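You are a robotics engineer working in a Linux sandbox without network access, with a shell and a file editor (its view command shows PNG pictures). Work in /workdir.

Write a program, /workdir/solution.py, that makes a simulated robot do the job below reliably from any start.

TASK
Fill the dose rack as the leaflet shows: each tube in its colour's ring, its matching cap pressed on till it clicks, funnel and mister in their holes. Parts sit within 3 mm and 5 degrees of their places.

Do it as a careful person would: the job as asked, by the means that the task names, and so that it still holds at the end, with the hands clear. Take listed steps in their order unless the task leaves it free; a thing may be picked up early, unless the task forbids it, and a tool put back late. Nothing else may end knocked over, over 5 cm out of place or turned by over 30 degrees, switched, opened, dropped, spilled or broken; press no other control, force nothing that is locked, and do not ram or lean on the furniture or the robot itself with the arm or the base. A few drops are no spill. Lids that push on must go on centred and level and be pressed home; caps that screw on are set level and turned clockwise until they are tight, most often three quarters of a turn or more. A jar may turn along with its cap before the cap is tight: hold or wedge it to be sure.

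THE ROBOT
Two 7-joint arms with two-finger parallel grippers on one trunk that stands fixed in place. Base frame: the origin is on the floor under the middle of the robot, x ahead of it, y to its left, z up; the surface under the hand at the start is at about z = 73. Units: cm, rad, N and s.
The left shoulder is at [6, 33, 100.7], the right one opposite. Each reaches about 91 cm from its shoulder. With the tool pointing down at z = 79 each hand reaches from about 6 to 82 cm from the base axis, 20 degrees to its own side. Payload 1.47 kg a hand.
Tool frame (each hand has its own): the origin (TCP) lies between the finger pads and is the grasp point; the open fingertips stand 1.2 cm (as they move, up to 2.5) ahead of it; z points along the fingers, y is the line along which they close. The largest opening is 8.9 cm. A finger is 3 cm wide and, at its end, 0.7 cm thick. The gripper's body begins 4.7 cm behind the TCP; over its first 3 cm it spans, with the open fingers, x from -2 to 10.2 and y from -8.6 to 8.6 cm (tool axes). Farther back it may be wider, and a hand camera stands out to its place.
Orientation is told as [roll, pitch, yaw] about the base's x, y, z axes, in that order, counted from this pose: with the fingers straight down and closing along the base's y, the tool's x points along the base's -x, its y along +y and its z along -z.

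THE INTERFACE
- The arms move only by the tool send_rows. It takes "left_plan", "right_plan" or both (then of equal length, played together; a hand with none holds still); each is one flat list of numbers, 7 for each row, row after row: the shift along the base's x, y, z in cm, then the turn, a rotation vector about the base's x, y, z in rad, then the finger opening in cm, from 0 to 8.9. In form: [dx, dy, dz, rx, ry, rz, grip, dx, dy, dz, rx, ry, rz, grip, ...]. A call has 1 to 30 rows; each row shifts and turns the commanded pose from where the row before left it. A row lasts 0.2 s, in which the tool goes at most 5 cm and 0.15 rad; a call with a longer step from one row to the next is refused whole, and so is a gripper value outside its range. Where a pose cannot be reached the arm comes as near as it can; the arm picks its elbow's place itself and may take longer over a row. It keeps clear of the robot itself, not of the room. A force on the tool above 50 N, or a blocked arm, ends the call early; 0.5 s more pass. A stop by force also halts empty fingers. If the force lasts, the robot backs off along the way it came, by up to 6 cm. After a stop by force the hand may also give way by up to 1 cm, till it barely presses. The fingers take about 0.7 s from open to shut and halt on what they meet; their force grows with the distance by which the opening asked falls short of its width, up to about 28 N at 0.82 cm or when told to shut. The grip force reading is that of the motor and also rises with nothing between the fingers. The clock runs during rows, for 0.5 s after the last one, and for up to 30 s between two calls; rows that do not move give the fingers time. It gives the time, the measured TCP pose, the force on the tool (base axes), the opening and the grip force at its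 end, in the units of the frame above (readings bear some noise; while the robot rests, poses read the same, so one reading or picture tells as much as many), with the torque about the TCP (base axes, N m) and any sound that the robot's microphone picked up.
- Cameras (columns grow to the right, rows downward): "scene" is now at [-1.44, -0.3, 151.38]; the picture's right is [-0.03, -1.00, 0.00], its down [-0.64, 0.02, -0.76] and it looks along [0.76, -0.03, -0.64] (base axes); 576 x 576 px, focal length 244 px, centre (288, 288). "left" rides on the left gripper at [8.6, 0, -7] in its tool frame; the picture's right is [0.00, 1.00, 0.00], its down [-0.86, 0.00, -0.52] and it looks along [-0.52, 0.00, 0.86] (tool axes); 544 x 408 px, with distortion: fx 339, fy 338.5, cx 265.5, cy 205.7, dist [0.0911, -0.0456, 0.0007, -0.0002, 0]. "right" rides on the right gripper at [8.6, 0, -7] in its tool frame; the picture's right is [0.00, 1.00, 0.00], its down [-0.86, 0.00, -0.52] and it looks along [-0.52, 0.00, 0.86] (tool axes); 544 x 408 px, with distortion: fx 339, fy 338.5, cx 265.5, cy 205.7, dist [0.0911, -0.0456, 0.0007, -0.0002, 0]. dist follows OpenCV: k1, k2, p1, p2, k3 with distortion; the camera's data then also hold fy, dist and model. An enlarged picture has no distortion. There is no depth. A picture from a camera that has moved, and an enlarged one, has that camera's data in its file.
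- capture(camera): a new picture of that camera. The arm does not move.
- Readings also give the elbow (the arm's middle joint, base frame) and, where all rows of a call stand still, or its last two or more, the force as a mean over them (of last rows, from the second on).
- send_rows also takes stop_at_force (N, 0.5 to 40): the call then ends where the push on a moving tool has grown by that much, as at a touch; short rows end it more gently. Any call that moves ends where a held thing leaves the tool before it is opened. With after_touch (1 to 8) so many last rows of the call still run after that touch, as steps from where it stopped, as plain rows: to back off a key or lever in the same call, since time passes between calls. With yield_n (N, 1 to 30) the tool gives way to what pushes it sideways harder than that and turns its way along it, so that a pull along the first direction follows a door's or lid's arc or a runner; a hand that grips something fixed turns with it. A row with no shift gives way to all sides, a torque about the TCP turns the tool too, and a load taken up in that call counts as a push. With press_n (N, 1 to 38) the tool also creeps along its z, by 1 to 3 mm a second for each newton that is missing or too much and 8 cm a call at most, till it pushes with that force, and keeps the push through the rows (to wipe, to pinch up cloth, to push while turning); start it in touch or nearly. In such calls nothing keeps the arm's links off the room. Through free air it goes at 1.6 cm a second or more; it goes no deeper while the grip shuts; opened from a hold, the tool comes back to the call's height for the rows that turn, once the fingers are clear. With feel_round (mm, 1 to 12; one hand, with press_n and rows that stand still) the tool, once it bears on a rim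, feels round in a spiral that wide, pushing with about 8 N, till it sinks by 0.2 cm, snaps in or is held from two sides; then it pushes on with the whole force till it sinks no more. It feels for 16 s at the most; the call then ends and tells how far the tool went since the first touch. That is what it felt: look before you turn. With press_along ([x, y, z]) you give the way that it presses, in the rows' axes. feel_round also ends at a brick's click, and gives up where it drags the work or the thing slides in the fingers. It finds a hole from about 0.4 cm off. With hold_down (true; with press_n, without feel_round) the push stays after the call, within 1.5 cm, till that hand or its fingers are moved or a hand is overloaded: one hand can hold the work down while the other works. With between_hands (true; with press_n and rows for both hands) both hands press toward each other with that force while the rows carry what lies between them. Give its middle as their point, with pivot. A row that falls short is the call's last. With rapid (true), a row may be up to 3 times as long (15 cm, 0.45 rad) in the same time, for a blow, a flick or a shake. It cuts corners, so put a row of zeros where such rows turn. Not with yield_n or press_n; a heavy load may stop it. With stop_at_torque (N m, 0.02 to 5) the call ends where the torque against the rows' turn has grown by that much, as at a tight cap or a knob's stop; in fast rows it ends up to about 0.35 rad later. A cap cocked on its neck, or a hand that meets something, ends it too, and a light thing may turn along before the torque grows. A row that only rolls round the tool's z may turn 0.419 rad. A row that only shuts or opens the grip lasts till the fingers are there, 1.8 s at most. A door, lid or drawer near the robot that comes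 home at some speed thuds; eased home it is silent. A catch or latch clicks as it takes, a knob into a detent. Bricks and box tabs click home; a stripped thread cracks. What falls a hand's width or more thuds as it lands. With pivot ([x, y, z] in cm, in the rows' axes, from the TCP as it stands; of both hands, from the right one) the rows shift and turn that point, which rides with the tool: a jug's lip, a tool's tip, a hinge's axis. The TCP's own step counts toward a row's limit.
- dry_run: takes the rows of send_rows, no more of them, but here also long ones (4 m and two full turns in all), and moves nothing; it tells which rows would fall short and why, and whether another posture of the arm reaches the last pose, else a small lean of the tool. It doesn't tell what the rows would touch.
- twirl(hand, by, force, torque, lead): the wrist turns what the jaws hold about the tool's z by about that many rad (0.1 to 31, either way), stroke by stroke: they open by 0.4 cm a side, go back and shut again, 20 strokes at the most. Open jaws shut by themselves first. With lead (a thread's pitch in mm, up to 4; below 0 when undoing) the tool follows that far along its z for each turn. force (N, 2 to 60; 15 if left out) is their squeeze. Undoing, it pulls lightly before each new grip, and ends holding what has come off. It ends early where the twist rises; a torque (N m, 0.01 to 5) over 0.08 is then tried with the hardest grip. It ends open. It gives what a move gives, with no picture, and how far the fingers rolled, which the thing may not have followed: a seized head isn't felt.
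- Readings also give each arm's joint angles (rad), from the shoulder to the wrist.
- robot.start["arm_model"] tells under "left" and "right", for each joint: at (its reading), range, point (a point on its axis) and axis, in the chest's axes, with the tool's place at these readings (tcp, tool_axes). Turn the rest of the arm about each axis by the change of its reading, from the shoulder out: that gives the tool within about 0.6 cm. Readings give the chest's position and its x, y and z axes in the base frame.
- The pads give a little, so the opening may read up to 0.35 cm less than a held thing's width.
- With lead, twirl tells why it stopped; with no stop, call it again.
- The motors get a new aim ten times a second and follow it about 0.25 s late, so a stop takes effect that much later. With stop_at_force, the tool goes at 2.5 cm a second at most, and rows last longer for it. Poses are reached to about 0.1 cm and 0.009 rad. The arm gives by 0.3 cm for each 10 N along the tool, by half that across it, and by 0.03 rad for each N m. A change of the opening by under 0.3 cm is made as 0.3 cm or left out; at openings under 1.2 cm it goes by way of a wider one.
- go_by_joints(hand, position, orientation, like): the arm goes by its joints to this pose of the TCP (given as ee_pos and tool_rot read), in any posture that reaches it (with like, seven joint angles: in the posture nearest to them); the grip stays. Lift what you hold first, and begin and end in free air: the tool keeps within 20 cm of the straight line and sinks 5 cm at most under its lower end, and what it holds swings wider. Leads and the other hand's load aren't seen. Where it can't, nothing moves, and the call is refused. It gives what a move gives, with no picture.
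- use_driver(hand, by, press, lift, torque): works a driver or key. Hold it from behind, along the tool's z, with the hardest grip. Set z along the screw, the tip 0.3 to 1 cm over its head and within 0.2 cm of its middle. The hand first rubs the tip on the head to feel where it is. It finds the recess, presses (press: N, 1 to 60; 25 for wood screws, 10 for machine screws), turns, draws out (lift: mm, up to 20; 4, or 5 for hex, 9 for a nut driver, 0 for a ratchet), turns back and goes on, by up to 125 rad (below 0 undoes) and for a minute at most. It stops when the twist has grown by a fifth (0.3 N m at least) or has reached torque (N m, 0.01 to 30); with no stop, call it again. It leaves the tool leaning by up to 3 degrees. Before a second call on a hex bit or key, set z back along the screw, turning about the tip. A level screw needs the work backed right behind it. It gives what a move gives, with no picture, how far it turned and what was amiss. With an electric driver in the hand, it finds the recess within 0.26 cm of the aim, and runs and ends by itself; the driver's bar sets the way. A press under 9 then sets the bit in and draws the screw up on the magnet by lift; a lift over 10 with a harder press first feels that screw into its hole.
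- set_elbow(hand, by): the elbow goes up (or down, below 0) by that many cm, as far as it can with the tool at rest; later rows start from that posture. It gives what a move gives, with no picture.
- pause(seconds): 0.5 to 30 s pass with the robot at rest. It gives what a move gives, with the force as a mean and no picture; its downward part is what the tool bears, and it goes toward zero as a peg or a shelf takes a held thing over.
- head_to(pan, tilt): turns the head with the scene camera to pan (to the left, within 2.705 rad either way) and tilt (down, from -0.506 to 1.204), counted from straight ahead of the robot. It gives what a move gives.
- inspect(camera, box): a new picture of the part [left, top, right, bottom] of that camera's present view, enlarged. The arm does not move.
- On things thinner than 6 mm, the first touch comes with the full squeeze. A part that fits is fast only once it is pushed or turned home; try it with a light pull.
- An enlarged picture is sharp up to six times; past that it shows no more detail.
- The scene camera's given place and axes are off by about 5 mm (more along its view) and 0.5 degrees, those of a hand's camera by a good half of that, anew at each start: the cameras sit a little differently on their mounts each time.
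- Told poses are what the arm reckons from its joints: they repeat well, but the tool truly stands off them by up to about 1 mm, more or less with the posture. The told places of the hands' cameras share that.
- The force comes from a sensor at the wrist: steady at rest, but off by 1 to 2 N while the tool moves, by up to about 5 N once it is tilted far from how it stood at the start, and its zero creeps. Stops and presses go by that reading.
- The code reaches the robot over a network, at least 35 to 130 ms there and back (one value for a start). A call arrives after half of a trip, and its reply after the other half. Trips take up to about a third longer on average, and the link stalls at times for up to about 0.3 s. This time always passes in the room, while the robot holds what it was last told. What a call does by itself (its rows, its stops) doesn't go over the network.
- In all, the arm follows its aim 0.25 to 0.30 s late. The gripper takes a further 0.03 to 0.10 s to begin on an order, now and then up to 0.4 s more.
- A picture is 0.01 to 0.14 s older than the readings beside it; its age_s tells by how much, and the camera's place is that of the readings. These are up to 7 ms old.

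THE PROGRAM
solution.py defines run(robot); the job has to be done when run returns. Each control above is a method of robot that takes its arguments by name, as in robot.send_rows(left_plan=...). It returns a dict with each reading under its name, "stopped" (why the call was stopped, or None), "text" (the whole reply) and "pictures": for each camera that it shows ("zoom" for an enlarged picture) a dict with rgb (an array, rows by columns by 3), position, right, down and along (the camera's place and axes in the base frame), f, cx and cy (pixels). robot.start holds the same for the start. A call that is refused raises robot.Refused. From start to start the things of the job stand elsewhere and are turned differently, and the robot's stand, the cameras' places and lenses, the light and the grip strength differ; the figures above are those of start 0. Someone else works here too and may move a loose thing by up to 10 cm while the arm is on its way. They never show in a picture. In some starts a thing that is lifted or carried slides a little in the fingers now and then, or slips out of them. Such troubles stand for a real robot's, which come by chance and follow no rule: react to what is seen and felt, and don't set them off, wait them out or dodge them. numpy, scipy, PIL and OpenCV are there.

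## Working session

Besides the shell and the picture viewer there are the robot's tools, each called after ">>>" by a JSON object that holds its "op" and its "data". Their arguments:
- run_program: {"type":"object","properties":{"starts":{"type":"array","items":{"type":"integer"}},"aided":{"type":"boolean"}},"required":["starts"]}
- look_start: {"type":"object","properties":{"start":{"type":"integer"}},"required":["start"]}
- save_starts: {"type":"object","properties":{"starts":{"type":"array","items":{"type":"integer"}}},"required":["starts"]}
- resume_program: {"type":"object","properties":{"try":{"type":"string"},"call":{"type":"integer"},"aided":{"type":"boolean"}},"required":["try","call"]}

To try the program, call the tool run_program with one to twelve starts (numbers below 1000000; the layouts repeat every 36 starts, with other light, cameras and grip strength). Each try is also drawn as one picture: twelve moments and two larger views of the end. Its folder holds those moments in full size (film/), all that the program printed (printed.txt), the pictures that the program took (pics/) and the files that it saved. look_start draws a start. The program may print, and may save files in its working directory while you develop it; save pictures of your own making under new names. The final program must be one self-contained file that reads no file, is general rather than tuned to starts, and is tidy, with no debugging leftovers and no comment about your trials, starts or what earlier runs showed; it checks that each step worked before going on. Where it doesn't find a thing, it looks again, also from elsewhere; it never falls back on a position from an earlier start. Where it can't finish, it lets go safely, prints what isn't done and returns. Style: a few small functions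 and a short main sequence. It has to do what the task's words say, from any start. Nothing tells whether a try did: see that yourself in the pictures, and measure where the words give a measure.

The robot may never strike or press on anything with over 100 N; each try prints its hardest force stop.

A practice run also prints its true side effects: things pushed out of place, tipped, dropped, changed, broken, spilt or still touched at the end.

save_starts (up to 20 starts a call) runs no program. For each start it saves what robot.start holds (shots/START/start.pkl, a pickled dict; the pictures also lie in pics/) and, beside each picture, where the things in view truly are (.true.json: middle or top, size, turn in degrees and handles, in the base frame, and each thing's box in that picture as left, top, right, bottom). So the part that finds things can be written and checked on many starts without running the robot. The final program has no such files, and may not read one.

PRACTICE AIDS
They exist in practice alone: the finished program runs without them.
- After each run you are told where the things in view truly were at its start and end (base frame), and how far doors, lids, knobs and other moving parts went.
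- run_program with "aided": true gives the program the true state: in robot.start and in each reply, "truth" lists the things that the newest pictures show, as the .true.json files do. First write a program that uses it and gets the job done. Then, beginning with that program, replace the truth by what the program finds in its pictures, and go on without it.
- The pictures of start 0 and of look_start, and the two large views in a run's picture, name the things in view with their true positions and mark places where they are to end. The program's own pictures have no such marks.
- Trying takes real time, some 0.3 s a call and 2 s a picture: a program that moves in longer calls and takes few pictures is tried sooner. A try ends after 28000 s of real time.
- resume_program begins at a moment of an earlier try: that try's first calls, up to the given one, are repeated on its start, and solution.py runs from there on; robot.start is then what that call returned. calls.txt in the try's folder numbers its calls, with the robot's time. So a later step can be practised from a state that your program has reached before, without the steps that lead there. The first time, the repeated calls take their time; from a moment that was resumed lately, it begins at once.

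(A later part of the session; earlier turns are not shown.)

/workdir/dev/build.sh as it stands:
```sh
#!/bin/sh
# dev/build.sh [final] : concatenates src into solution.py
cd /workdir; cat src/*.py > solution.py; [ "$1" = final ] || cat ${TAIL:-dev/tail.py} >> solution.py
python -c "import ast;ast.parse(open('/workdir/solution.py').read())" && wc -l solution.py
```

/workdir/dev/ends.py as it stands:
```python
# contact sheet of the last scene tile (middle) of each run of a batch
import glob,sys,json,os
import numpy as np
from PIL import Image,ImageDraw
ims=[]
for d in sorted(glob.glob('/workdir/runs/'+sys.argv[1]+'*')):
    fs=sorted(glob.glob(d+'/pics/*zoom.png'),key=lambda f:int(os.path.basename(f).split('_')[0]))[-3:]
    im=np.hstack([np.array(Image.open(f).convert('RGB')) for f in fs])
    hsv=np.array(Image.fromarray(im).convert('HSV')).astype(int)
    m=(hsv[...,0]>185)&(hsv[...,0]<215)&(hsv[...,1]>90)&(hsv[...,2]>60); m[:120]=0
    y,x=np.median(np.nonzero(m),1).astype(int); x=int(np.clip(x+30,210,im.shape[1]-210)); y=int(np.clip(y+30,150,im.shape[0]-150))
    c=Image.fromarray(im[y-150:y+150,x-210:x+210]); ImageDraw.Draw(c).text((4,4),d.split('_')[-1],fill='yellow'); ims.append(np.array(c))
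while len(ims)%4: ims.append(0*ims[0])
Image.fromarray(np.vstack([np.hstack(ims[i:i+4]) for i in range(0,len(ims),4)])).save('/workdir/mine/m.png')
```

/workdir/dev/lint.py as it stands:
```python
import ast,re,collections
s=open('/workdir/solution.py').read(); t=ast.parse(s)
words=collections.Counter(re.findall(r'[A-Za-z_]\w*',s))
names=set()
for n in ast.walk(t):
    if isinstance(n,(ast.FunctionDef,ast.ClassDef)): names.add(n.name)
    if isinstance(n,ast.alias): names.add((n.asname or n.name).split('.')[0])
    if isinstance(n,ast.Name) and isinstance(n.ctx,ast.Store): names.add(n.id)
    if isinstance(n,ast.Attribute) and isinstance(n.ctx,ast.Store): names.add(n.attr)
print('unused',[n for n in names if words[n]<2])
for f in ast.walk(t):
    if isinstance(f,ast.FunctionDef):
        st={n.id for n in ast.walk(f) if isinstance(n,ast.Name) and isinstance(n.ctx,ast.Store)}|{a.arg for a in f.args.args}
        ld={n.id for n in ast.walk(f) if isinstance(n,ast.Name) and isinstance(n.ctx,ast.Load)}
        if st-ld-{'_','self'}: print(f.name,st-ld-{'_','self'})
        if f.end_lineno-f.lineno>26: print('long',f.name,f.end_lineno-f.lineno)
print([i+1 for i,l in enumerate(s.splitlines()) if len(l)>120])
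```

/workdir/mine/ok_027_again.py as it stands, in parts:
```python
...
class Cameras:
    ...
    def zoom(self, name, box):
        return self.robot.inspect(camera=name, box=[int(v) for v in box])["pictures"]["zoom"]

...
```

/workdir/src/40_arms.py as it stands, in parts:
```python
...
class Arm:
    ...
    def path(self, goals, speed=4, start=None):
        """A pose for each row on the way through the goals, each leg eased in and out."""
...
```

View /workdir/runs/037_start1049/film.png

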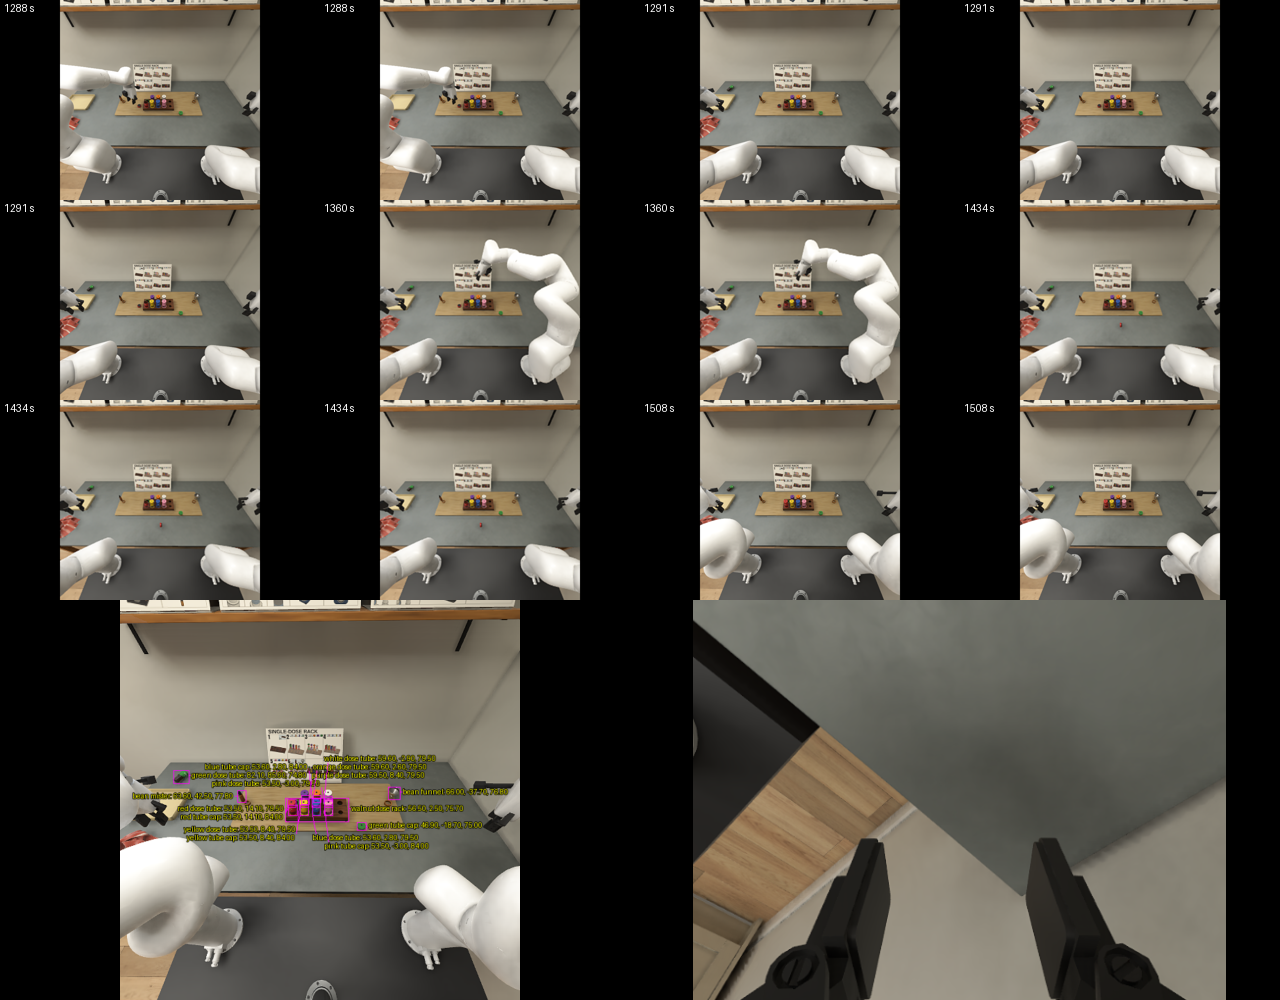

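```bash
cd /workdir && grep -E "TRIP|fetch|set down|INSERT|ROLL|GONE|TOUCH|STRAY" runs/037_start1049/log.txt | cut -c1-220
```

```text
[42 t1365 r145] TRIP red cap left c9.2 beta-130 grip[-0.7  -0.   -1.03] from [55.69 22.02 76.03] tilt179.9 az-111 stop [35.   -1.01 75.52] tilt90.0 az90
[47 t1402 r155]   fetch True 3.88 [-0.37  0.    1.13] tilt50.1 az180
[54 t1418 r175]   set down [35.02 -0.96 74.92] tilt90.0 az90
[61 t1427 r194] TRIP red cap right c7.6 beta50 grip[1.24 0.   3.23] from [35.02 -0.96 74.92] tilt90.0 az90 stop [35.  0. 73.] tilt0.0 az0
[66 t1447 r205]   fetch True 3.84 [-1.75  0.01  3.06] tilt129.9 az-0
[73 t1464 r226]   set down [34.95 -0.01 73.  ] tilt0.0 az0
[79 t1471 r234] TRIP red cap left c3.0 beta-0 grip[0.   0.   2.91] from [34.95 -0.01 73.  ] tilt0.0 az0 stop None
[84 t1484 r244]   fetch True 3.84 [-0.05  0.01  2.91] tilt179.9 az-67
[93 t1500 r272]   INSERT True gap -0.06 [53.87 13.84 82.9 ] tilt0.6 az148
```

```bash
cd /workdir && dev/build.sh final && python dev/lint.py; cp solution.py mine/final_038.py; grep -nE "open\(|pickle|truth|print\(" solution.py
```

```text
1673 solution.py
unused []
edges {'eye'}
skin {'eye'}
long calibrate 30
[]
1673:    print("Not done: " + ", ".join(names) if names else "The rack is filled.")
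```

>>> {"op": "run_program", "data": {"starts": [1053,1054,1055,1056,1057,1058,1059,1060,1061,1062,1063,1064]}}

```text
start 1053: the program ran to its end; ended at 874 s after 476 calls; force stops 0; side effects: none; picture: runs/038_start1053/film.png
truly, at the start (base frame, cm): walnut dose rack middle [56.5, -7.5, 75.7], turned -90.0 degrees; red dose tube middle [70.3, -34.6, 78.2], turned 43.0 degrees; yellow dose tube middle [70.8, -14.6, 78.2], turned -174.0 degrees; blue dose tube middle [66.0, -19.7, 78.2], turned -90.0 degrees; pink dose tube middle [66.7, 12.8, 78.2], turned -173.0 degrees; green dose tube middle [62.8, 39.0, 77.2], turned -26.0 degrees; purple dose tube middle [76.5, -33.7, 78.2], turned 70.0 degrees; orange dose tube middle [62.6, -26.4, 78.2], turned 103.0 degrees; white dose tube middle [67.4, 32.0, 78.2], turned -41.0 degrees; bean funnel middle [76.0, -43.0, 76.8], turned -177.0 degrees; bean mister middle [65.4, 24.2, 77.8], turned 79.0 degrees; red tube cap middle [54.7, 27.4, 75.0], turned -122.0 degrees; yellow tube cap middle [42.6, -29.1, 74.0], turned -3.0 degrees; blue tube cap middle [45.1, 17.3, 75.0], turned -91.0 degrees; pink tube cap middle [54.5, -44.2, 75.0], turned 85.0 degrees; green tube cap middle [49.2, -31.3, 75.0], turned 84.0 degrees
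truly, at the end (base frame, cm): walnut dose rack middle [56.5, -7.5, 75.7], turned -90.0 degrees; red dose tube middle [53.6, 4.2, 79.5], turned -107.0 degrees; yellow dose tube middle [53.5, -1.6, 79.5], turned 174.0 degrees; blue dose tube middle [53.6, -7.4, 79.5], turned -91.0 degrees; pink dose tube middle [53.5, -13.1, 79.5], turned -95.0 degrees; green dose tube middle [59.6, 4.2, 79.5], turned -152.0 degrees; purple dose tube middle [59.4, -1.6, 79.5], turned 2.0 degrees; orange dose tube middle [59.4, -7.2, 79.5], turned -92.0 degrees; white dose tube middle [59.6, -12.9, 79.5], turned -146.0 degrees; bean funnel middle [59.4, -19.1, 78.1], turned 12.0 degrees; bean mister middle [53.4, -19.0, 79.1], turned 97.0 degrees; red tube cap middle [53.6, 4.2, 84.0], turned 172.0 degrees; yellow tube cap middle [53.5, -1.6, 84.0], turned -37.0 degrees; blue tube cap middle [53.6, -7.4, 84.0], turned -144.0 degrees; pink tube cap middle [53.5, -13.1, 84.0], turned 28.0 degrees; green tube cap middle [59.6, 4.2, 84.0], turned -143.0 degrees
The rack is filled.

start 1054: the program ran to its end; ended at 736 s after 425 calls; force stops 0; side effects: none; picture: runs/038_start1054/film.png
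truly, at the start (base frame, cm): walnut dose rack middle [51.4, -13.8, 75.7], turned 47.0 degrees; red dose tube middle [68.0, -41.5, 78.2], turned 99.0 degrees; yellow dose tube middle [70.9, -4.8, 78.2], turned -146.0 degrees; blue dose tube middle [73.8, -41.3, 78.2], turned 83.0 degrees; pink dose tube middle [72.4, 10.6, 78.2], turned -111.0 degrees; green dose tube middle [74.2, 27.8, 78.2], turned -67.0 degrees; purple dose tube middle [74.8, -31.0, 78.2], turned 166.0 degrees; orange dose tube middle [64.0, -35.5, 78.2], turned 0.0 degrees; white dose tube middle [65.3, 28.4, 78.2], turned -80.0 degrees; bean funnel middle [59.1, -52.6, 76.8], turned 118.0 degrees; bean mister middle [80.5, 20.6, 76.8], turned -123.0 degrees; red tube cap middle [55.8, 26.1, 75.0], turned -156.0 degrees; yellow tube cap middle [42.0, -35.3, 74.0], turned -95.0 degrees; blue tube cap middle [41.7, 11.2, 74.0], turned -68.0 degrees; pink tube cap middle [51.2, -42.1, 75.0], turned 2.0 degrees; green tube cap middle [56.7, -34.0, 75.0], turned -90.0 degrees
truly, at the end (base frame, cm): walnut dose rack middle [51.5, -13.8, 75.7], turned 47.0 degrees; red dose tube middle [45.7, -24.4, 79.5], turned 26.0 degrees; yellow dose tube middle [49.6, -20.2, 79.5], turned -73.0 degrees; blue dose tube middle [53.6, -16.0, 79.5], turned -160.0 degrees; pink dose tube middle [57.3, -11.9, 79.5], turned -120.0 degrees; green dose tube middle [41.3, -20.2, 79.5], turned -65.0 degrees; purple dose tube middle [45.2, -16.2, 79.5], turned -45.0 degrees; orange dose tube middle [49.1, -12.0, 79.5], turned 133.0 degrees; white dose tube middle [52.9, -7.8, 79.5], turned -130.0 degrees; bean funnel middle [57.3, -3.2, 78.1], turned -130.0 degrees; bean mister middle [61.7, -7.3, 79.1], turned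 110.0 degrees; red tube cap middle [45.7, -24.4, 84.0], turned 57.0 degrees; yellow tube cap middle [49.6, -20.2, 84.0], turned -178.0 degrees; blue tube cap middle [53.6, -16.0, 84.0], turned 34.0 degrees; pink tube cap middle [57.3, -11.9, 84.0], turned 153.0 degrees; green tube cap middle [41.3, -20.2, 84.0], turned 17.0 degrees
The rack is filled.

start 1055: the program ran to its end; ended at 799 s after 426 calls; force stops 0; side effects: none; picture: runs/038_start1055/film.png
truly, at the start (base frame, cm): walnut dose rack middle [56.5, 2.5, 75.7], turned -90.0 degrees; red dose tube middle [72.3, -25.6, 78.2], turned -139.0 degrees; yellow dose tube middle [71.8, 26.7, 78.2], turned -156.0 degrees; blue dose tube middle [67.4, -12.1, 78.2], turned -3.0 degrees; pink dose tube middle [74.4, 4.3, 78.2], turned 85.0 degrees; green dose tube middle [73.2, 36.9, 78.2], turned -154.0 degrees; purple dose tube middle [68.7, -19.6, 78.2], turned 2.0 degrees; orange dose tube middle [62.0, -25.9, 78.2], turned 10.0 degrees; white dose tube middle [66.9, 43.8, 78.2], turned -132.0 degrees; bean funnel middle [73.8, -36.9, 76.8], turned -135.0 degrees; bean mister middle [60.9, 36.5, 77.8], turned -15.0 degrees; red tube cap middle [41.0, 32.4, 74.0], turned -120.0 degrees; yellow tube cap middle [45.5, -33.6, 75.0], turned 156.0 degrees; blue tube cap middle [55.0, 34.6, 75.0], turned -115.0 degrees; pink tube cap middle [51.7, -26.4, 75.0], turned -165.0 degrees; green tube cap middle [56.7, -19.0, 75.0], turned -90.0 degrees
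truly, at the end (base frame, cm): walnut dose rack middle [56.5, 2.5, 75.7], turned -90.0 degrees; red dose tube middle [53.6, 14.2, 79.5], turned -24.0 degrees; yellow dose tube middle [53.6, 8.5, 79.5], turned 54.0 degrees; blue dose tube middle [53.6, 2.7, 79.5], turned 71.0 degrees; pink dose tube middle [53.5, -2.9, 79.5], turned 148.0 degrees; green dose tube middle [59.6, 14.2, 79.5], turned 19.0 degrees; purple dose tube middle [59.6, 8.4, 79.5], turned 77.0 degrees; white dose tube middle [59.6, -3.1, 79.5], turned 112.0 degrees; bean funnel middle [59.3, -9.0, 78.1], turned 44.0 degrees; bean mister middle [53.3, -9.2, 79.1], turned 162.0 degrees; red tube cap middle [53.6, 14.2, 84.0], turned -134.0 degrees; yellow tube cap middle [53.6, 8.5, 84.0], turned -75.0 degrees; blue tube cap middle [53.6, 2.7, 84.0], turned 149.0 degrees; pink tube cap middle [53.5, -2.9, 84.0], turned -86.0 degrees; green tube cap middle [59.6, 14.2, 84.0], turned -145.0 degrees; purple tube cap middle [59.6, 8.4, 84.0], turned 69.0 degrees
The rack is filled.

start 1056: the program ran to its end; ended at 777 s after 442 calls; force stops 0; side effects: none; picture: runs/038_start1056/film.png
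truly, at the start (base frame, cm): walnut dose rack middle [56.5, -2.5, 75.7], turned -90.0 degrees; red dose tube middle [70.2, -14.2, 78.2], turned 64.0 degrees; yellow dose tube middle [72.9, 8.6, 78.2], turned 149.0 degrees; blue dose tube middle [71.2, -29.2, 78.2], turned -103.0 degrees; pink dose tube middle [66.8, 12.6, 78.2], turned 29.0 degrees; green dose tube middle [72.6, 22.9, 78.2], turned -21.0 degrees; purple dose tube middle [75.4, -23.0, 78.2], turned -161.0 degrees; orange dose tube middle [60.8, -29.5, 78.2], turned 151.0 degrees; white dose tube middle [64.5, 44.7, 74.8], turned -3.0 degrees; bean funnel middle [62.5, -43.1, 76.8], turned -176.0 degrees; bean mister middle [68.1, 32.5, 77.8], turned -171.0 degrees; red tube cap middle [41.1, 18.3, 74.0], turned 36.0 degrees; yellow tube cap middle [53.8, -35.5, 75.0], turned 84.0 degrees; blue tube cap middle [45.7, 29.3, 75.0], turned -71.0 degrees; pink tube cap middle [47.4, -33.7, 75.0], turned 153.0 degrees; green tube cap middle [40.3, -36.1, 74.0], turned -130.0 degrees
truly, at the end (base frame, cm): walnut dose rack middle [56.5, -2.5, 75.7], turned -90.0 degrees; red dose tube middle [53.6, 9.2, 79.5], turned 135.0 degrees; yellow dose tube middle [53.5, 3.4, 79.5], turned -136.0 degrees; blue dose tube middle [53.6, -2.3, 79.5], turned 5.0 degrees; pink dose tube middle [53.5, -8.1, 79.5], turned 173.0 degrees; green dose tube middle [59.6, 9.2, 79.5], turned -111.0 degrees; white dose tube middle [59.6, -8.0, 79.5], turned 34.0 degrees; bean funnel middle [59.4, -14.1, 78.1], turned 65.0 degrees; bean mister middle [53.2, -14.2, 79.1], turned 43.0 degrees; red tube cap middle [53.6, 9.2, 84.0], turned 84.0 degrees; yellow tube cap middle [53.5, 3.4, 84.0], turned 167.0 degrees; blue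 tube cap middle [53.6, -2.3, 84.0], turned -118.0 degrees; pink tube cap middle [53.5, -8.1, 84.0], turned 111.0 degrees; green tube cap middle [59.6, 9.2, 84.0], turned 158.0 degrees; purple tube cap middle [59.5, 3.4, 84.0], turned -124.0 degrees; orange tube cap middle [59.6, -2.2, 84.0], turned -2.0 degrees
The rack is filled.

start 1057: the program ran to its end; ended at 848 s after 460 calls; force stops 0; side effects: none; picture: runs/038_start1057/film.png
truly, at the start (base frame, cm): walnut dose rack middle [61.5, -7.5, 75.7], turned -90.0 degrees; red dose tube middle [80.2, -35.9, 78.2], turned 128.0 degrees; yellow dose tube middle [71.0, -14.5, 78.2], turned 4.0 degrees; blue dose tube middle [76.8, -27.5, 78.2], turned 152.0 degrees; pink dose tube middle [67.4, 14.7, 78.2], turned 44.0 degrees; green dose tube middle [85.4, 24.3, 77.2], turned 121.0 degrees; purple dose tube middle [76.4, -20.4, 78.2], turned -2.0 degrees; orange dose tube middle [87.7, -27.0, 74.8], turned 91.0 degrees; white dose tube middle [71.6, 26.0, 78.2], turned 127.0 degrees; bean funnel middle [72.4, -46.4, 76.8], turned 142.0 degrees; bean mister middle [78.0, 25.5, 77.8], turned 99.0 degrees; red tube cap middle [57.2, 31.2, 75.0], turned -65.0 degrees; yellow tube cap middle [51.9, -30.4, 75.0], turned -40.0 degrees; blue tube cap middle [48.7, 28.6, 74.5], turned 134.0 degrees; pink tube cap middle [60.7, -27.5, 75.0], turned 140.0 degrees; green tube cap middle [47.9, -41.7, 74.0], turned -8.0 degrees
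truly, at the end (base frame, cm): walnut dose rack middle [61.5, -7.5, 75.7], turned -90.0 degrees; red dose tube middle [58.6, 4.0, 79.5], turned -166.0 degrees; yellow dose tube middle [58.6, -1.5, 79.5], turned 83.0 degrees; blue dose tube middle [58.5, -7.2, 79.5], turned 74.0 degrees; pink dose tube middle [58.6, -12.9, 79.5], turned 128.0 degrees; green dose tube middle [64.6, 4.1, 79.5], turned 78.0 degrees; purple dose tube middle [64.7, -1.6, 79.5], turned 46.0 degrees; orange dose tube middle [64.5, -7.3, 79.5], turned -75.0 degrees; white dose tube middle [64.4, -13.0, 79.5], turned 58.0 degrees; bean funnel middle [64.4, -19.1, 78.1], turned -10.0 degrees; bean mister middle [58.4, -19.2, 79.1], turned 22.0 degrees; red tube cap middle [58.6, 4.0, 84.0], turned 145.0 degrees; yellow tube cap middle [58.6, -1.5, 84.0], turned 58.0 degrees; blue tube cap middle [58.5, -7.2, 84.0], turned 17.0 degrees; pink tube cap middle [58.6, -12.9, 84.0], turned -125.0 degrees; green tube cap middle [64.6, 4.1, 84.0], turned -100.0 degrees
The rack is filled.

start 1058: the program ran to its end; ended at 782 s after 444 calls; force stops 0; side effects: none; picture: runs/038_start1058/film.png
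truly, at the start (base frame, cm): walnut dose rack middle [53.6, -9.0, 75.7], turned -92.0 degrees; red dose tube middle [67.1, -35.2, 78.2], turned -36.0 degrees; yellow dose tube middle [64.6, -10.7, 78.2], turned -42.0 degrees; blue dose tube middle [73.4, -34.1, 78.2], turned -78.0 degrees; pink dose tube middle [70.5, 13.7, 78.2], turned 8.0 degrees; green dose tube middle [71.4, 34.0, 78.2], turned -30.0 degrees; purple dose tube middle [60.3, -28.1, 78.2], turned -102.0 degrees; orange dose tube middle [64.6, -19.8, 78.2], turned -71.0 degrees; white dose tube middle [67.7, 21.7, 78.2], turned -3.0 degrees; bean funnel middle [68.4, -47.6, 76.8], turned -93.0 degrees; bean mister middle [71.0, 28.4, 77.8], turned 38.0 degrees; red tube cap middle [56.7, 14.0, 75.0], turned -90.0 degrees; yellow tube cap middle [40.3, -35.8, 74.0], turned 127.0 degrees; blue tube cap middle [48.0, 25.8, 75.0], turned 17.0 degrees; pink tube cap middle [55.1, -34.4, 75.0], turned -141.0 degrees; green tube cap middle [48.7, -45.0, 75.0], turned -110.0 degrees
truly, at the end (base frame, cm): walnut dose rack middle [53.6, -9.0, 75.7], turned -92.0 degrees; red dose tube middle [51.0, 2.8, 79.5], turned -139.0 degrees; yellow dose tube middle [51.0, -3.0, 79.5], turned -133.0 degrees; blue dose tube middle [50.7, -8.7, 79.5], turned -105.0 degrees; pink dose tube middle [50.5, -14.5, 79.5], turned -30.0 degrees; green dose tube middle [57.1, 2.4, 79.5], turned -9.0 degrees; purple dose tube middle [57.0, -3.2, 79.5], turned 20.0 degrees; orange dose tube middle [56.8, -8.8, 79.5], turned 132.0 degrees; white dose tube middle [56.5, -14.6, 79.5], turned -134.0 degrees; bean funnel middle [56.0, -20.7, 78.1], turned 178.0 degrees; bean mister middle [50.1, -20.4, 79.1], turned 35.0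 degrees; red tube cap middle [51.0, 2.8, 84.0], turned -171.0 degrees; yellow tube cap middle [51.0, -3.0, 84.0], turned 67.0 degrees; blue tube cap middle [50.7, -8.7, 84.0], turned -89.0 degrees; pink tube cap middle [50.5, -14.5, 84.0], turned -159.0 degrees; green tube cap middle [57.1, 2.4, 84.0], turned 109.0 degrees
The rack is filled.

start 1059: the program ran to its end; ended at 793 s after 448 calls; force stops 0; side effects: none; picture: runs/038_start1059/film.png
truly, at the start (base frame, cm): walnut dose rack middle [49.7, -4.8, 75.3], turned 1.0 degrees; red dose tube middle [73.9, -17.9, 78.2], turned -177.0 degrees; yellow dose tube middle [70.5, -6.9, 78.2], turned 46.0 degrees; blue dose tube middle [65.3, -24.3, 78.2], turned 46.0 degrees; pink dose tube middle [73.7, 6.1, 78.2], turned 153.0 degrees; green dose tube middle [66.9, 35.7, 78.2], turned -164.0 degrees; purple dose tube middle [72.2, -29.9, 78.2], turned -32.0 degrees; orange dose tube middle [67.5, -18.0, 78.2], turned 7.0 degrees; white dose tube middle [73.1, 31.9, 78.2], turned 57.0 degrees; bean funnel middle [63.7, -33.1, 76.8], turned -13.0 degrees; bean mister middle [61.4, 31.8, 77.8], turned -22.0 degrees; red tube cap middle [56.7, 19.0, 75.0], turned -90.0 degrees; yellow tube cap middle [55.2, -38.5, 75.0], turned -178.0 degrees; blue tube cap middle [41.5, 28.5, 74.0], turned 57.0 degrees; pink tube cap middle [41.7, -36.3, 74.0], turned -39.0 degrees; green tube cap middle [56.7, -24.0, 75.0], turned -90.0 degrees
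truly, at the end (base frame, cm): walnut dose rack middle [49.8, -4.8, 75.3], turned 1.0 degrees; red dose tube middle [38.0, -8.0, 78.6], turned -21.0 degrees; yellow dose tube middle [43.7, -7.9, 78.8], turned 118.0 degrees; blue dose tube middle [49.4, -7.7, 79.0], turned 81.0 degrees; pink dose tube middle [55.2, -7.7, 79.2], turned 79.0 degrees; green dose tube middle [37.9, -2.1, 78.6], turned -67.0 degrees; purple dose tube middle [43.6, -1.8, 78.8], turned 11.0 degrees; orange dose tube middle [49.3, -1.8, 79.0], turned -13.0 degrees; white dose tube middle [55.1, -1.7, 79.2], turned 27.0 degrees; bean funnel middle [61.3, -1.8, 78.1], turned -101.0 degrees; bean mister middle [61.3, -7.8, 79.0], turned -83.0 degrees; red tube cap middle [37.8, -8.0, 83.1], turned -153.0 degrees; yellow tube cap middle [43.5, -7.9, 83.3], turned -94.0 degrees; blue tube cap middle [49.3, -7.7, 83.5], turned 173.0 degrees; pink tube cap middle [55.0, -7.7, 83.7], turned 48.0 degrees; green tube cap middle [37.8, -2.1, 83.1], turned -106.0 degrees
The rack is filled.

start 1060: the program ran to its end; ended at 802 s after 447 calls; force stops 0; side effects: none; picture: runs/038_start1060/film.png
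truly, at the start (base frame, cm): walnut dose rack middle [56.5, 2.5, 75.7], turned -90.0 degrees; red dose tube middle [61.8, -25.7, 78.2], turned -179.0 degrees; yellow dose tube middle [71.3, 4.8, 78.2], turned -132.0 degrees; blue dose tube middle [72.5, -26.5, 78.2], turned -90.0 degrees; pink dose tube middle [69.4, 13.1, 78.2], turned -55.0 degrees; green dose tube middle [64.7, 50.4, 74.8], turned 2.0 degrees; purple dose tube middle [70.5, -9.1, 78.2], turned 61.0 degrees; orange dose tube middle [68.9, -21.1, 78.2], turned 116.0 degrees; white dose tube middle [74.3, 39.1, 78.2], turned 64.0 degrees; bean funnel middle [68.8, -38.7, 76.8], turned 128.0 degrees; bean mister middle [68.2, 38.1, 77.8], turned -122.0 degrees; red tube cap middle [45.1, 30.6, 75.0], turned 10.0 degrees; yellow tube cap middle [49.2, -19.0, 75.0], turned -90.0 degrees; blue tube cap middle [51.2, 43.4, 75.0], turned 114.0 degrees; pink tube cap middle [53.4, -25.1, 75.0], turned 56.0 degrees; green tube cap middle [42.6, -31.2, 74.0], turned -158.0 degrees
truly, at the end (base frame, cm): walnut dose rack middle [56.5, 2.5, 75.7], turned -90.0 degrees; red dose tube middle [53.6, 14.0, 79.5], turned 73.0 degrees; yellow dose tube middle [53.5, 8.4, 79.5], turned -58.0 degrees; blue dose tube middle [53.4, 2.6, 79.5], turned -67.0 degrees; pink dose tube middle [53.6, -3.0, 79.5], turned -11.0 degrees; green dose tube middle [59.6, 14.1, 79.5], turned 83.0 degrees; purple dose tube middle [59.6, 8.3, 79.5], turned 155.0 degrees; orange dose tube middle [59.5, 2.6, 79.5], turned -125.0 degrees; white dose tube middle [59.5, -3.0, 79.5], turned 98.0 degrees; bean funnel middle [59.4, -9.1, 78.1], turned -6.0 degrees; bean mister middle [53.4, -9.1, 79.1], turned 90.0 degrees; red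 tube cap middle [53.6, 14.0, 84.0], turned 59.0 degrees; yellow tube cap middle [53.5, 8.4, 84.0], turned -151.0 degrees; blue tube cap middle [53.4, 2.6, 84.0], turned -53.0 degrees; pink tube cap middle [53.6, -3.0, 84.0], turned 158.0 degrees; green tube cap middle [59.6, 14.1, 84.0], turned -60.0 degrees
The rack is filled.

start 1061: the program ran to its end; ended at 761 s after 439 calls; force stops 0; side effects: none; picture: runs/038_start1061/film.png
truly, at the start (base frame, cm): walnut dose rack middle [56.1, -3.7, 75.7], turned 133.0 degrees; red dose tube middle [78.8, -16.5, 78.2], turned -4.0 degrees; yellow dose tube middle [79.1, 14.8, 78.2], turned 149.0 degrees; blue dose tube middle [71.0, -30.0, 78.2], turned -80.0 degrees; pink dose tube middle [69.1, 15.6, 78.2], turned 53.0 degrees; green dose tube middle [77.3, 31.0, 78.2], turned -148.0 degrees; purple dose tube middle [75.8, -24.2, 78.2], turned 52.0 degrees; orange dose tube middle [70.0, -24.0, 78.2], turned -90.0 degrees; white dose tube middle [69.7, 30.0, 78.2], turned 32.0 degrees; bean funnel middle [75.7, -38.6, 76.8], turned -164.0 degrees; bean mister middle [74.9, 39.3, 77.8], turned 87.0 degrees; red tube cap middle [48.4, 25.8, 74.1], turned -32.0 degrees; yellow tube cap middle [49.0, -39.1, 74.6], turned -151.0 degrees; blue tube cap middle [48.4, 17.8, 74.4], turned -108.0 degrees; pink tube cap middle [60.1, -40.9, 75.0], turned 167.0 degrees; green tube cap middle [46.0, -22.7, 74.0], turned -168.0 degrees
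truly, at the end (base frame, cm): walnut dose rack middle [56.1, -3.7, 75.7], turned 133.0 degrees; red dose tube middle [66.4, -10.0, 79.5], turned -45.0 degrees; yellow dose tube middle [62.4, -5.9, 79.5], turned 78.0 degrees; blue dose tube middle [58.4, -1.8, 79.5], turned -175.0 degrees; pink dose tube middle [54.5, 2.4, 79.5], turned 130.0 degrees; green dose tube middle [61.9, -14.1, 79.5], turned 173.0 degrees; purple dose tube middle [58.0, -10.1, 79.5], turned 161.0 degrees; orange dose tube middle [54.0, -5.8, 79.5], turned -49.0 degrees; white dose tube middle [50.1, -1.8, 79.5], turned 122.0 degrees; bean funnel middle [46.1, 2.8, 78.1], turned -178.0 degrees; bean mister middle [50.5, 6.9, 79.1], turned 26.0 degrees; red tube cap middle [66.4, -10.0, 84.0], turned 41.0 degrees; yellow tube cap middle [62.4, -5.9, 84.0], turned -44.0 degrees; blue tube cap middle [58.4, -1.8, 84.0], turned 165.0 degrees; pink tube cap middle [54.5, 2.4, 84.0], turned -125.0 degrees; green tube cap middle [61.9, -14.1, 84.0], turned 176.0 degrees
The rack is filled.

start 1062: the program ran to its end; ended at 1386 s after 692 calls; force stops 0; side effects: none; picture: runs/038_start1062/film.png
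truly, at the start (base frame, cm): walnut dose rack middle [56.5, -7.5, 75.7], turned -90.0 degrees; red dose tube middle [74.5, -23.2, 78.2], turned 13.0 degrees; yellow dose tube middle [74.0, -16.2, 78.2], turned -146.0 degrees; blue dose tube middle [64.0, -34.9, 78.2], turned -75.0 degrees; pink dose tube middle [70.1, -6.7, 78.2], turned 143.0 degrees; green dose tube middle [82.3, 27.8, 74.8], turned -91.0 degrees; purple dose tube middle [76.2, -30.5, 78.2], turned -156.0 degrees; orange dose tube middle [67.5, -26.3, 78.2], turned -1.0 degrees; white dose tube middle [66.3, 39.5, 74.8], turned -178.0 degrees; bean funnel middle [61.8, -52.7, 75.1], turned 42.0 degrees; bean mister middle [61.4, 37.6, 76.8], turned -114.0 degrees; red tube cap middle [52.1, 23.0, 75.0], turned -115.0 degrees; yellow tube cap middle [55.3, -40.8, 75.0], turned 179.0 degrees; blue tube cap middle [43.7, 27.7, 74.5], turned -157.0 degrees; pink tube cap middle [42.4, -31.3, 74.0], turned -93.0 degrees; green tube cap middle [46.7, -39.6, 75.0], turned -8.0 degrees
truly, at the end (base frame, cm): walnut dose rack middle [56.5, -7.5, 75.7], turned -90.0 degrees; red dose tube middle [53.6, 4.2, 79.5], turned -69.0 degrees; yellow dose tube middle [53.6, -1.5, 79.5], turned 119.0 degrees; blue dose tube middle [53.6, -7.2, 79.5], turned -117.0 degrees; pink dose tube middle [53.6, -12.9, 79.5], turned 97.0 degrees; green dose tube middle [59.6, 4.1, 79.5], turned 83.0 degrees; purple dose tube middle [59.5, -1.6, 79.5], turned -44.0 degrees; orange dose tube middle [59.6, -7.2, 79.5], turned 51.0 degrees; white dose tube middle [59.5, -12.9, 79.5], turned 123.0 degrees; bean funnel middle [59.4, -19.1, 78.1], turned 156.0 degrees; bean mister middle [53.3, -19.2, 79.1], turned -110.0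 degrees; red tube cap middle [53.6, 4.2, 84.0], turned 167.0 degrees; yellow tube cap middle [53.6, -1.5, 84.0], turned 170.0 degrees; blue tube cap middle [53.6, -7.2, 84.0], turned 157.0 degrees; pink tube cap middle [53.6, -12.9, 84.0], turned -139.0 degrees; green tube cap middle [59.6, 4.1, 84.0], turned -75.0 degrees
The rack is filled.

start 1063: the program ran to its end; ended at 802 s after 464 calls; force stops 0; side effects: none; picture: runs/038_start1063/film.png
truly, at the start (base frame, cm): walnut dose rack middle [52.7, 1.1, 75.4], turned 28.0 degrees; red dose tube middle [62.6, -26.3, 78.2], turned -74.0 degrees; yellow dose tube middle [68.4, 23.7, 78.2], turned 163.0 degrees; blue dose tube middle [74.5, -10.5, 78.2], turned -51.0 degrees; pink dose tube middle [73.0, 5.5, 78.2], turned 144.0 degrees; green dose tube middle [76.4, 40.1, 78.2], turned 142.0 degrees; purple dose tube middle [74.4, -24.9, 78.2], turned -144.0 degrees; orange dose tube middle [66.0, -21.0, 78.2], turned -2.0 degrees; white dose tube middle [65.8, 50.3, 74.8], turned -178.0 degrees; bean funnel middle [74.8, -37.0, 76.8], turned 53.0 degrees; bean mister middle [78.2, 34.0, 76.8], turned -116.0 degrees; red tube cap middle [52.8, 37.7, 75.0], turned -10.0 degrees; yellow tube cap middle [49.2, -19.0, 75.0], turned -90.0 degrees; blue tube cap middle [51.9, 26.8, 75.0], turned 125.0 degrees; pink tube cap middle [55.4, -23.7, 75.0], turned 147.0 degrees; green tube cap middle [44.0, -32.8, 74.6], turned 151.0 degrees
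truly, at the end (base frame, cm): walnut dose rack middle [52.8, 1.1, 75.4], turned 28.0 degrees; red dose tube middle [43.7, -6.9, 78.8], turned -40.0 degrees; yellow dose tube middle [48.8, -4.3, 79.0], turned 94.0 degrees; blue dose tube middle [53.7, -1.5, 79.1], turned -84.0 degrees; pink dose tube middle [58.9, 1.1, 79.4], turned 93.0 degrees; green dose tube middle [41.0, -1.5, 78.7], turned -7.0 degrees; purple dose tube middle [45.9, 1.1, 78.9], turned 97.0 degrees; orange dose tube middle [51.1, 3.7, 79.1], turned -101.0 degrees; white dose tube middle [56.0, 6.3, 79.2], turned -108.0 degrees; bean funnel middle [61.6, 9.0, 78.1], turned 139.0 degrees; bean mister middle [64.4, 3.5, 79.2], turned 118.0 degrees; red tube cap middle [43.5, -6.9, 83.3], turned -148.0 degrees; yellow tube cap middle [48.6, -4.4, 83.5], turned -97.0 degrees; blue tube cap middle [53.5, -1.5, 83.7], turned -168.0 degrees; pink tube cap middle [58.7, 1.1, 83.9], turned -117.0 degrees; green tube cap middle [40.8, -1.5, 83.2], turned -118.0 degrees
The rack is filled.

start 1064: the program ran to its end; ended at 1053 s after 541 calls; force stops 0; side effects: none; picture: runs/038_start1064/film.png
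truly, at the start (base frame, cm): walnut dose rack middle [56.5, 2.5, 75.7], turned -90.0 degrees; red dose tube middle [82.4, -15.5, 74.8], turned 0.0 degrees; yellow dose tube middle [65.8, 23.4, 78.2], turned -109.0 degrees; blue dose tube middle [82.1, -22.3, 74.8], turned 0.0 degrees; pink dose tube middle [70.3, 10.5, 78.2], turned -114.0 degrees; green dose tube middle [73.0, 28.2, 78.2], turned 58.0 degrees; purple dose tube middle [70.2, -13.3, 78.2], turned -148.0 degrees; orange dose tube middle [67.4, -20.5, 78.2], turned 59.0 degrees; white dose tube middle [70.2, 37.2, 78.2], turned -177.0 degrees; bean funnel middle [64.3, -38.8, 76.8], turned -165.0 degrees; bean mister middle [80.8, 34.0, 74.1], turned -90.0 degrees; red tube cap middle [48.8, 41.7, 75.0], turned -167.0 degrees; yellow tube cap middle [42.1, -27.9, 74.0], turned -88.0 degrees; blue tube cap middle [40.5, 19.8, 74.0], turned 147.0 degrees; pink tube cap middle [56.9, -25.3, 75.0], turned 66.0 degrees; green tube cap middle [48.5, -36.5, 75.0], turned 67.0 degrees
truly, at the end (base frame, cm): walnut dose rack middle [56.5, 2.5, 75.7], turned -90.0 degrees; red dose tube middle [53.6, 14.0, 79.5], turned -34.0 degrees; yellow dose tube middle [53.5, 8.4, 79.5], turned -146.0 degrees; blue dose tube middle [53.5, 2.6, 79.5], turned -40.0 degrees; pink dose tube middle [53.6, -3.0, 79.5], turned -48.0 degrees; green dose tube middle [59.6, 14.1, 79.5], turned -38.0 degrees; purple dose tube middle [59.6, 8.5, 79.5], turned -158.0 degrees; white dose tube middle [59.5, -3.0, 79.5], turned 154.0 degrees; bean funnel middle [59.4, -9.2, 78.1], turned -119.0 degrees; bean mister middle [53.3, -9.1, 79.1], turned 136.0 degrees; red tube cap middle [53.6, 14.0, 84.0], turned 57.0 degrees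; yellow tube cap middle [53.5, 8.4, 84.0], turned -13.0 degrees; blue tube cap middle [53.5, 2.6, 84.0], turned 66.0 degrees; pink tube cap middle [53.6, -3.0, 84.0], turned 45.0 degrees; green tube cap middle [59.6, 14.1, 84.0], turned 22.0 degrees; purple tube cap middle [59.6, 8.5, 84.0], turned -68.0 degrees
The rack is filled.
```

```bash
cd /workdir && python dev/ends.py 038 && cmp solution.py mine/final_038.py && echo same
```

```text
same
```

View /workdir/mine/m.png

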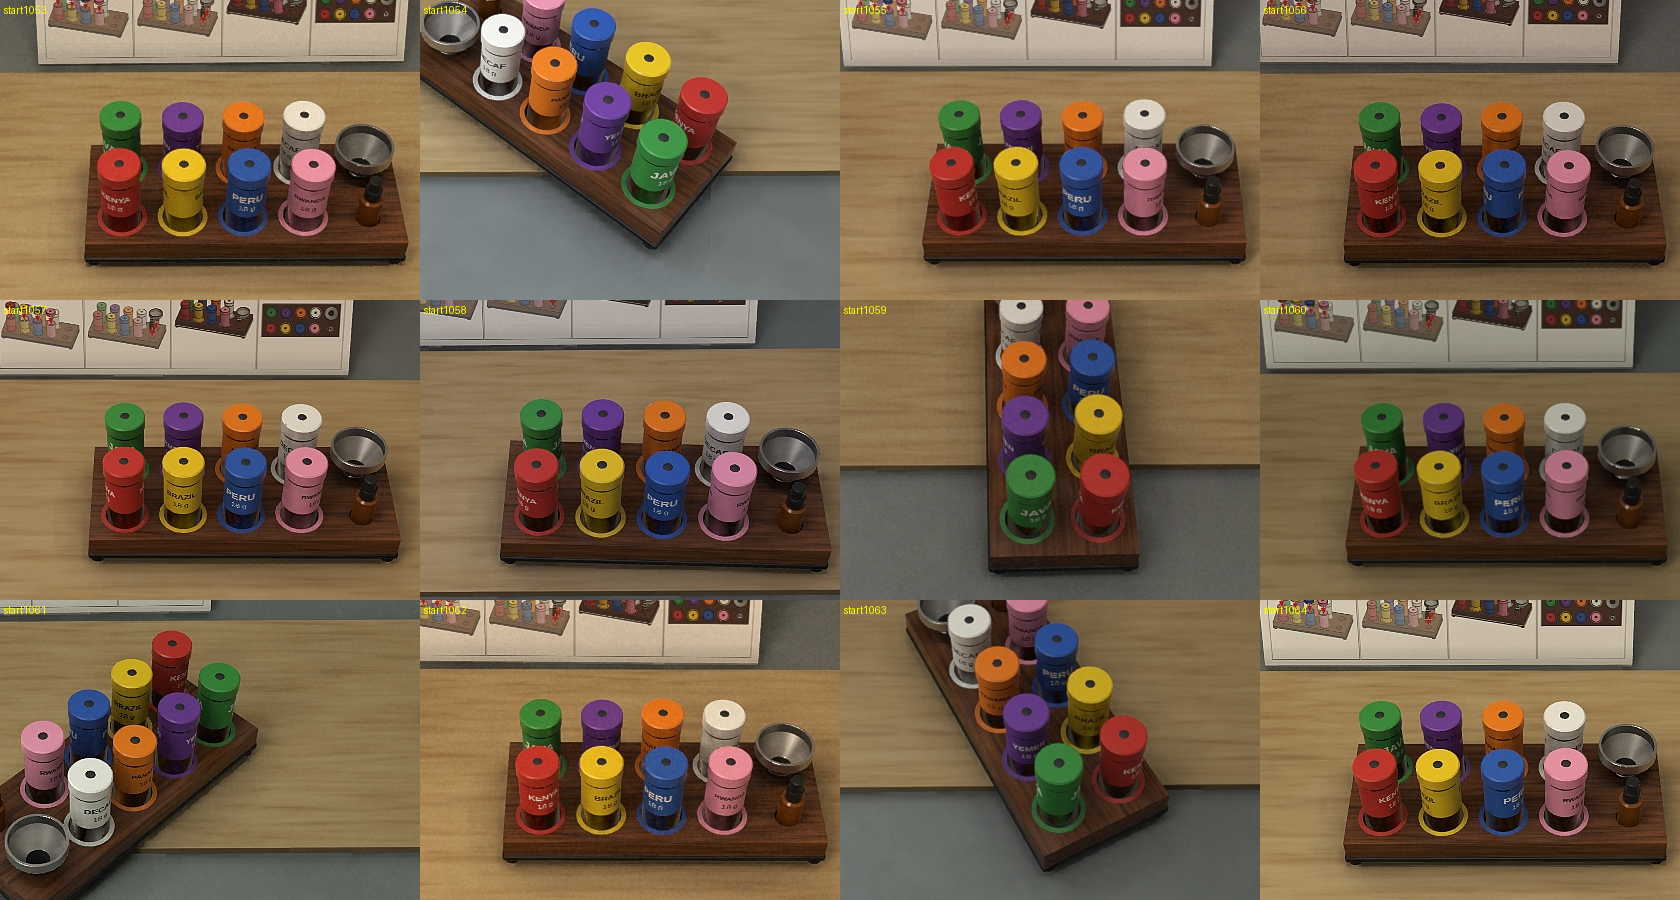

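```bash
cd /workdir && ls runs/038_start1062 && ls runs/038_start1062/pics | head -8 && head -5 runs/038_start1062/calls.txt && cat dev/sheet.py && python - <<'E'
import glob, json, re, os, numpy as np
for run in sorted(glob.glob('runs/038_*')):
    seq = ''
    for f in sorted(glob.glob(run + '/pics/*.json'), key=lambda f: int(re.findall(r'(\d+)_', os.path.basename(f))[0])):
        d = json.load(open(f))
        p = d.get('position')
        if p is None: continue
        seq += 'S' if p[2] > 140 and abs(p[1]) < 8 and p[0] < 10 else 'h'
    trips = [len(t) for t in re.split('S+', seq)]
    print(run[-4:], len(trips), ''.join(map(str, trips)))
E
```

```text
calls.txt
film
film.png
pics
printed.txt
solution.py
000_left.json
000_left.png
000_right.json
000_right.png
000_scene.json
000_scene.png
006_zoom.json
006_zoom.png
1 4.4 s send_rows
2 8.8 s send_rows
3 10.6 s go_by_joints
4 11.7 s head_to
5 11.8 s inspect
import glob,os,sys,numpy as np
from PIL import Image,ImageDraw
def sheet(run,calls,h=420,cols=3):
    d='/workdir/runs/'+run
    ins=[int(l.split()[0]) for l in open(d+'/calls.txt') if l.strip() and l.split()[0].isdigit() and 'inspect' in l]
    fs=sorted(glob.glob(d+'/pics/*zoom.png'),key=lambda f:int(os.path.basename(f).split('_')[0]))
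    m=dict(zip(ins,fs)); ims=[]
    for c in calls:
        im=Image.open(m[c]).convert('RGB'); im.thumbnail((560,h)); t=Image.new('RGB',(560,h)); t.paste(im); ImageDraw.Draw(t).text((4,4),str(c),fill='yellow'); ims.append(np.array(t))
    while len(ims)%cols: ims.append(0*ims[0])
    Image.fromarray(np.vstack([np.hstack(ims[i:i+cols]) for i in range(0,len(ims),cols)])).save('/workdir/mine/m.png')
sheet(sys.argv[1],[int(a) for a in sys.argv[2:]])
1053 23 116133333331533333333330
1054 22 1165333333333333333330
1055 22 1165333333333333333330
1056 23 11653333333333315333330
1057 24 116533223333333333333330
1058 23 11653333333333333315330
1059 22 11613333333333333333330
1060 23 11653333333333315333330
1061 23 11653333333333333233330
1062 31 1165332151533223333333333211111230
1063 24 116534333315333331533330
1064 27 116933333333233233333142330
```

```bash
cd /workdir && cat > dev/odd_final.py <<'E'
import glob, json, re, os, sys, numpy as np
from PIL import Image, ImageDraw
def trips(run):
    fs = sorted(glob.glob(run + '/pics/*zoom.json'), key=lambda f: int(os.path.basename(f).split('_')[0]))
    out, cur = [], []
    for f in fs:
        p = json.load(open(f))['position']
        if p[2] > 140 and abs(p[1]) < 8 and p[0] < 10:
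            if cur: out.append(cur)
            cur = []
        else: cur.append(f[:-5] + '.png')
    return out
ims = []
for run in sys.argv[1:]:
    for i, t in enumerate(trips('runs/' + run)):
        if i >= 2 and len(t) not in (3, 5):
            for f in t[-4:]:
                im = Image.open(f).convert('RGB').resize((280, 210)); ImageDraw.Draw(im).text((3, 3), f"{run[-4:]} trip{i} n{len(t)} #{os.path.basename(f)[:3]}", fill='red'); ims.append(np.array(im))
while len(ims) % 6: ims.append(0 * ims[0])
Image.fromarray(np.vstack([np.hstack(ims[i:i + 6]) for i in range(0, len(ims), 6)])).save('mine/m.png'); print(len(ims))
E
python dev/odd_final.py 038_start1053 038_start1056 038_start1057 038_start1058 038_start1060 038_start1061 038_start1063 038_start1064; cp mine/m.png mine/odd_a.png; python dev/odd_final.py 038_start1062; cp mine/m.png mine/odd_b.png
```

```text
30
24
```

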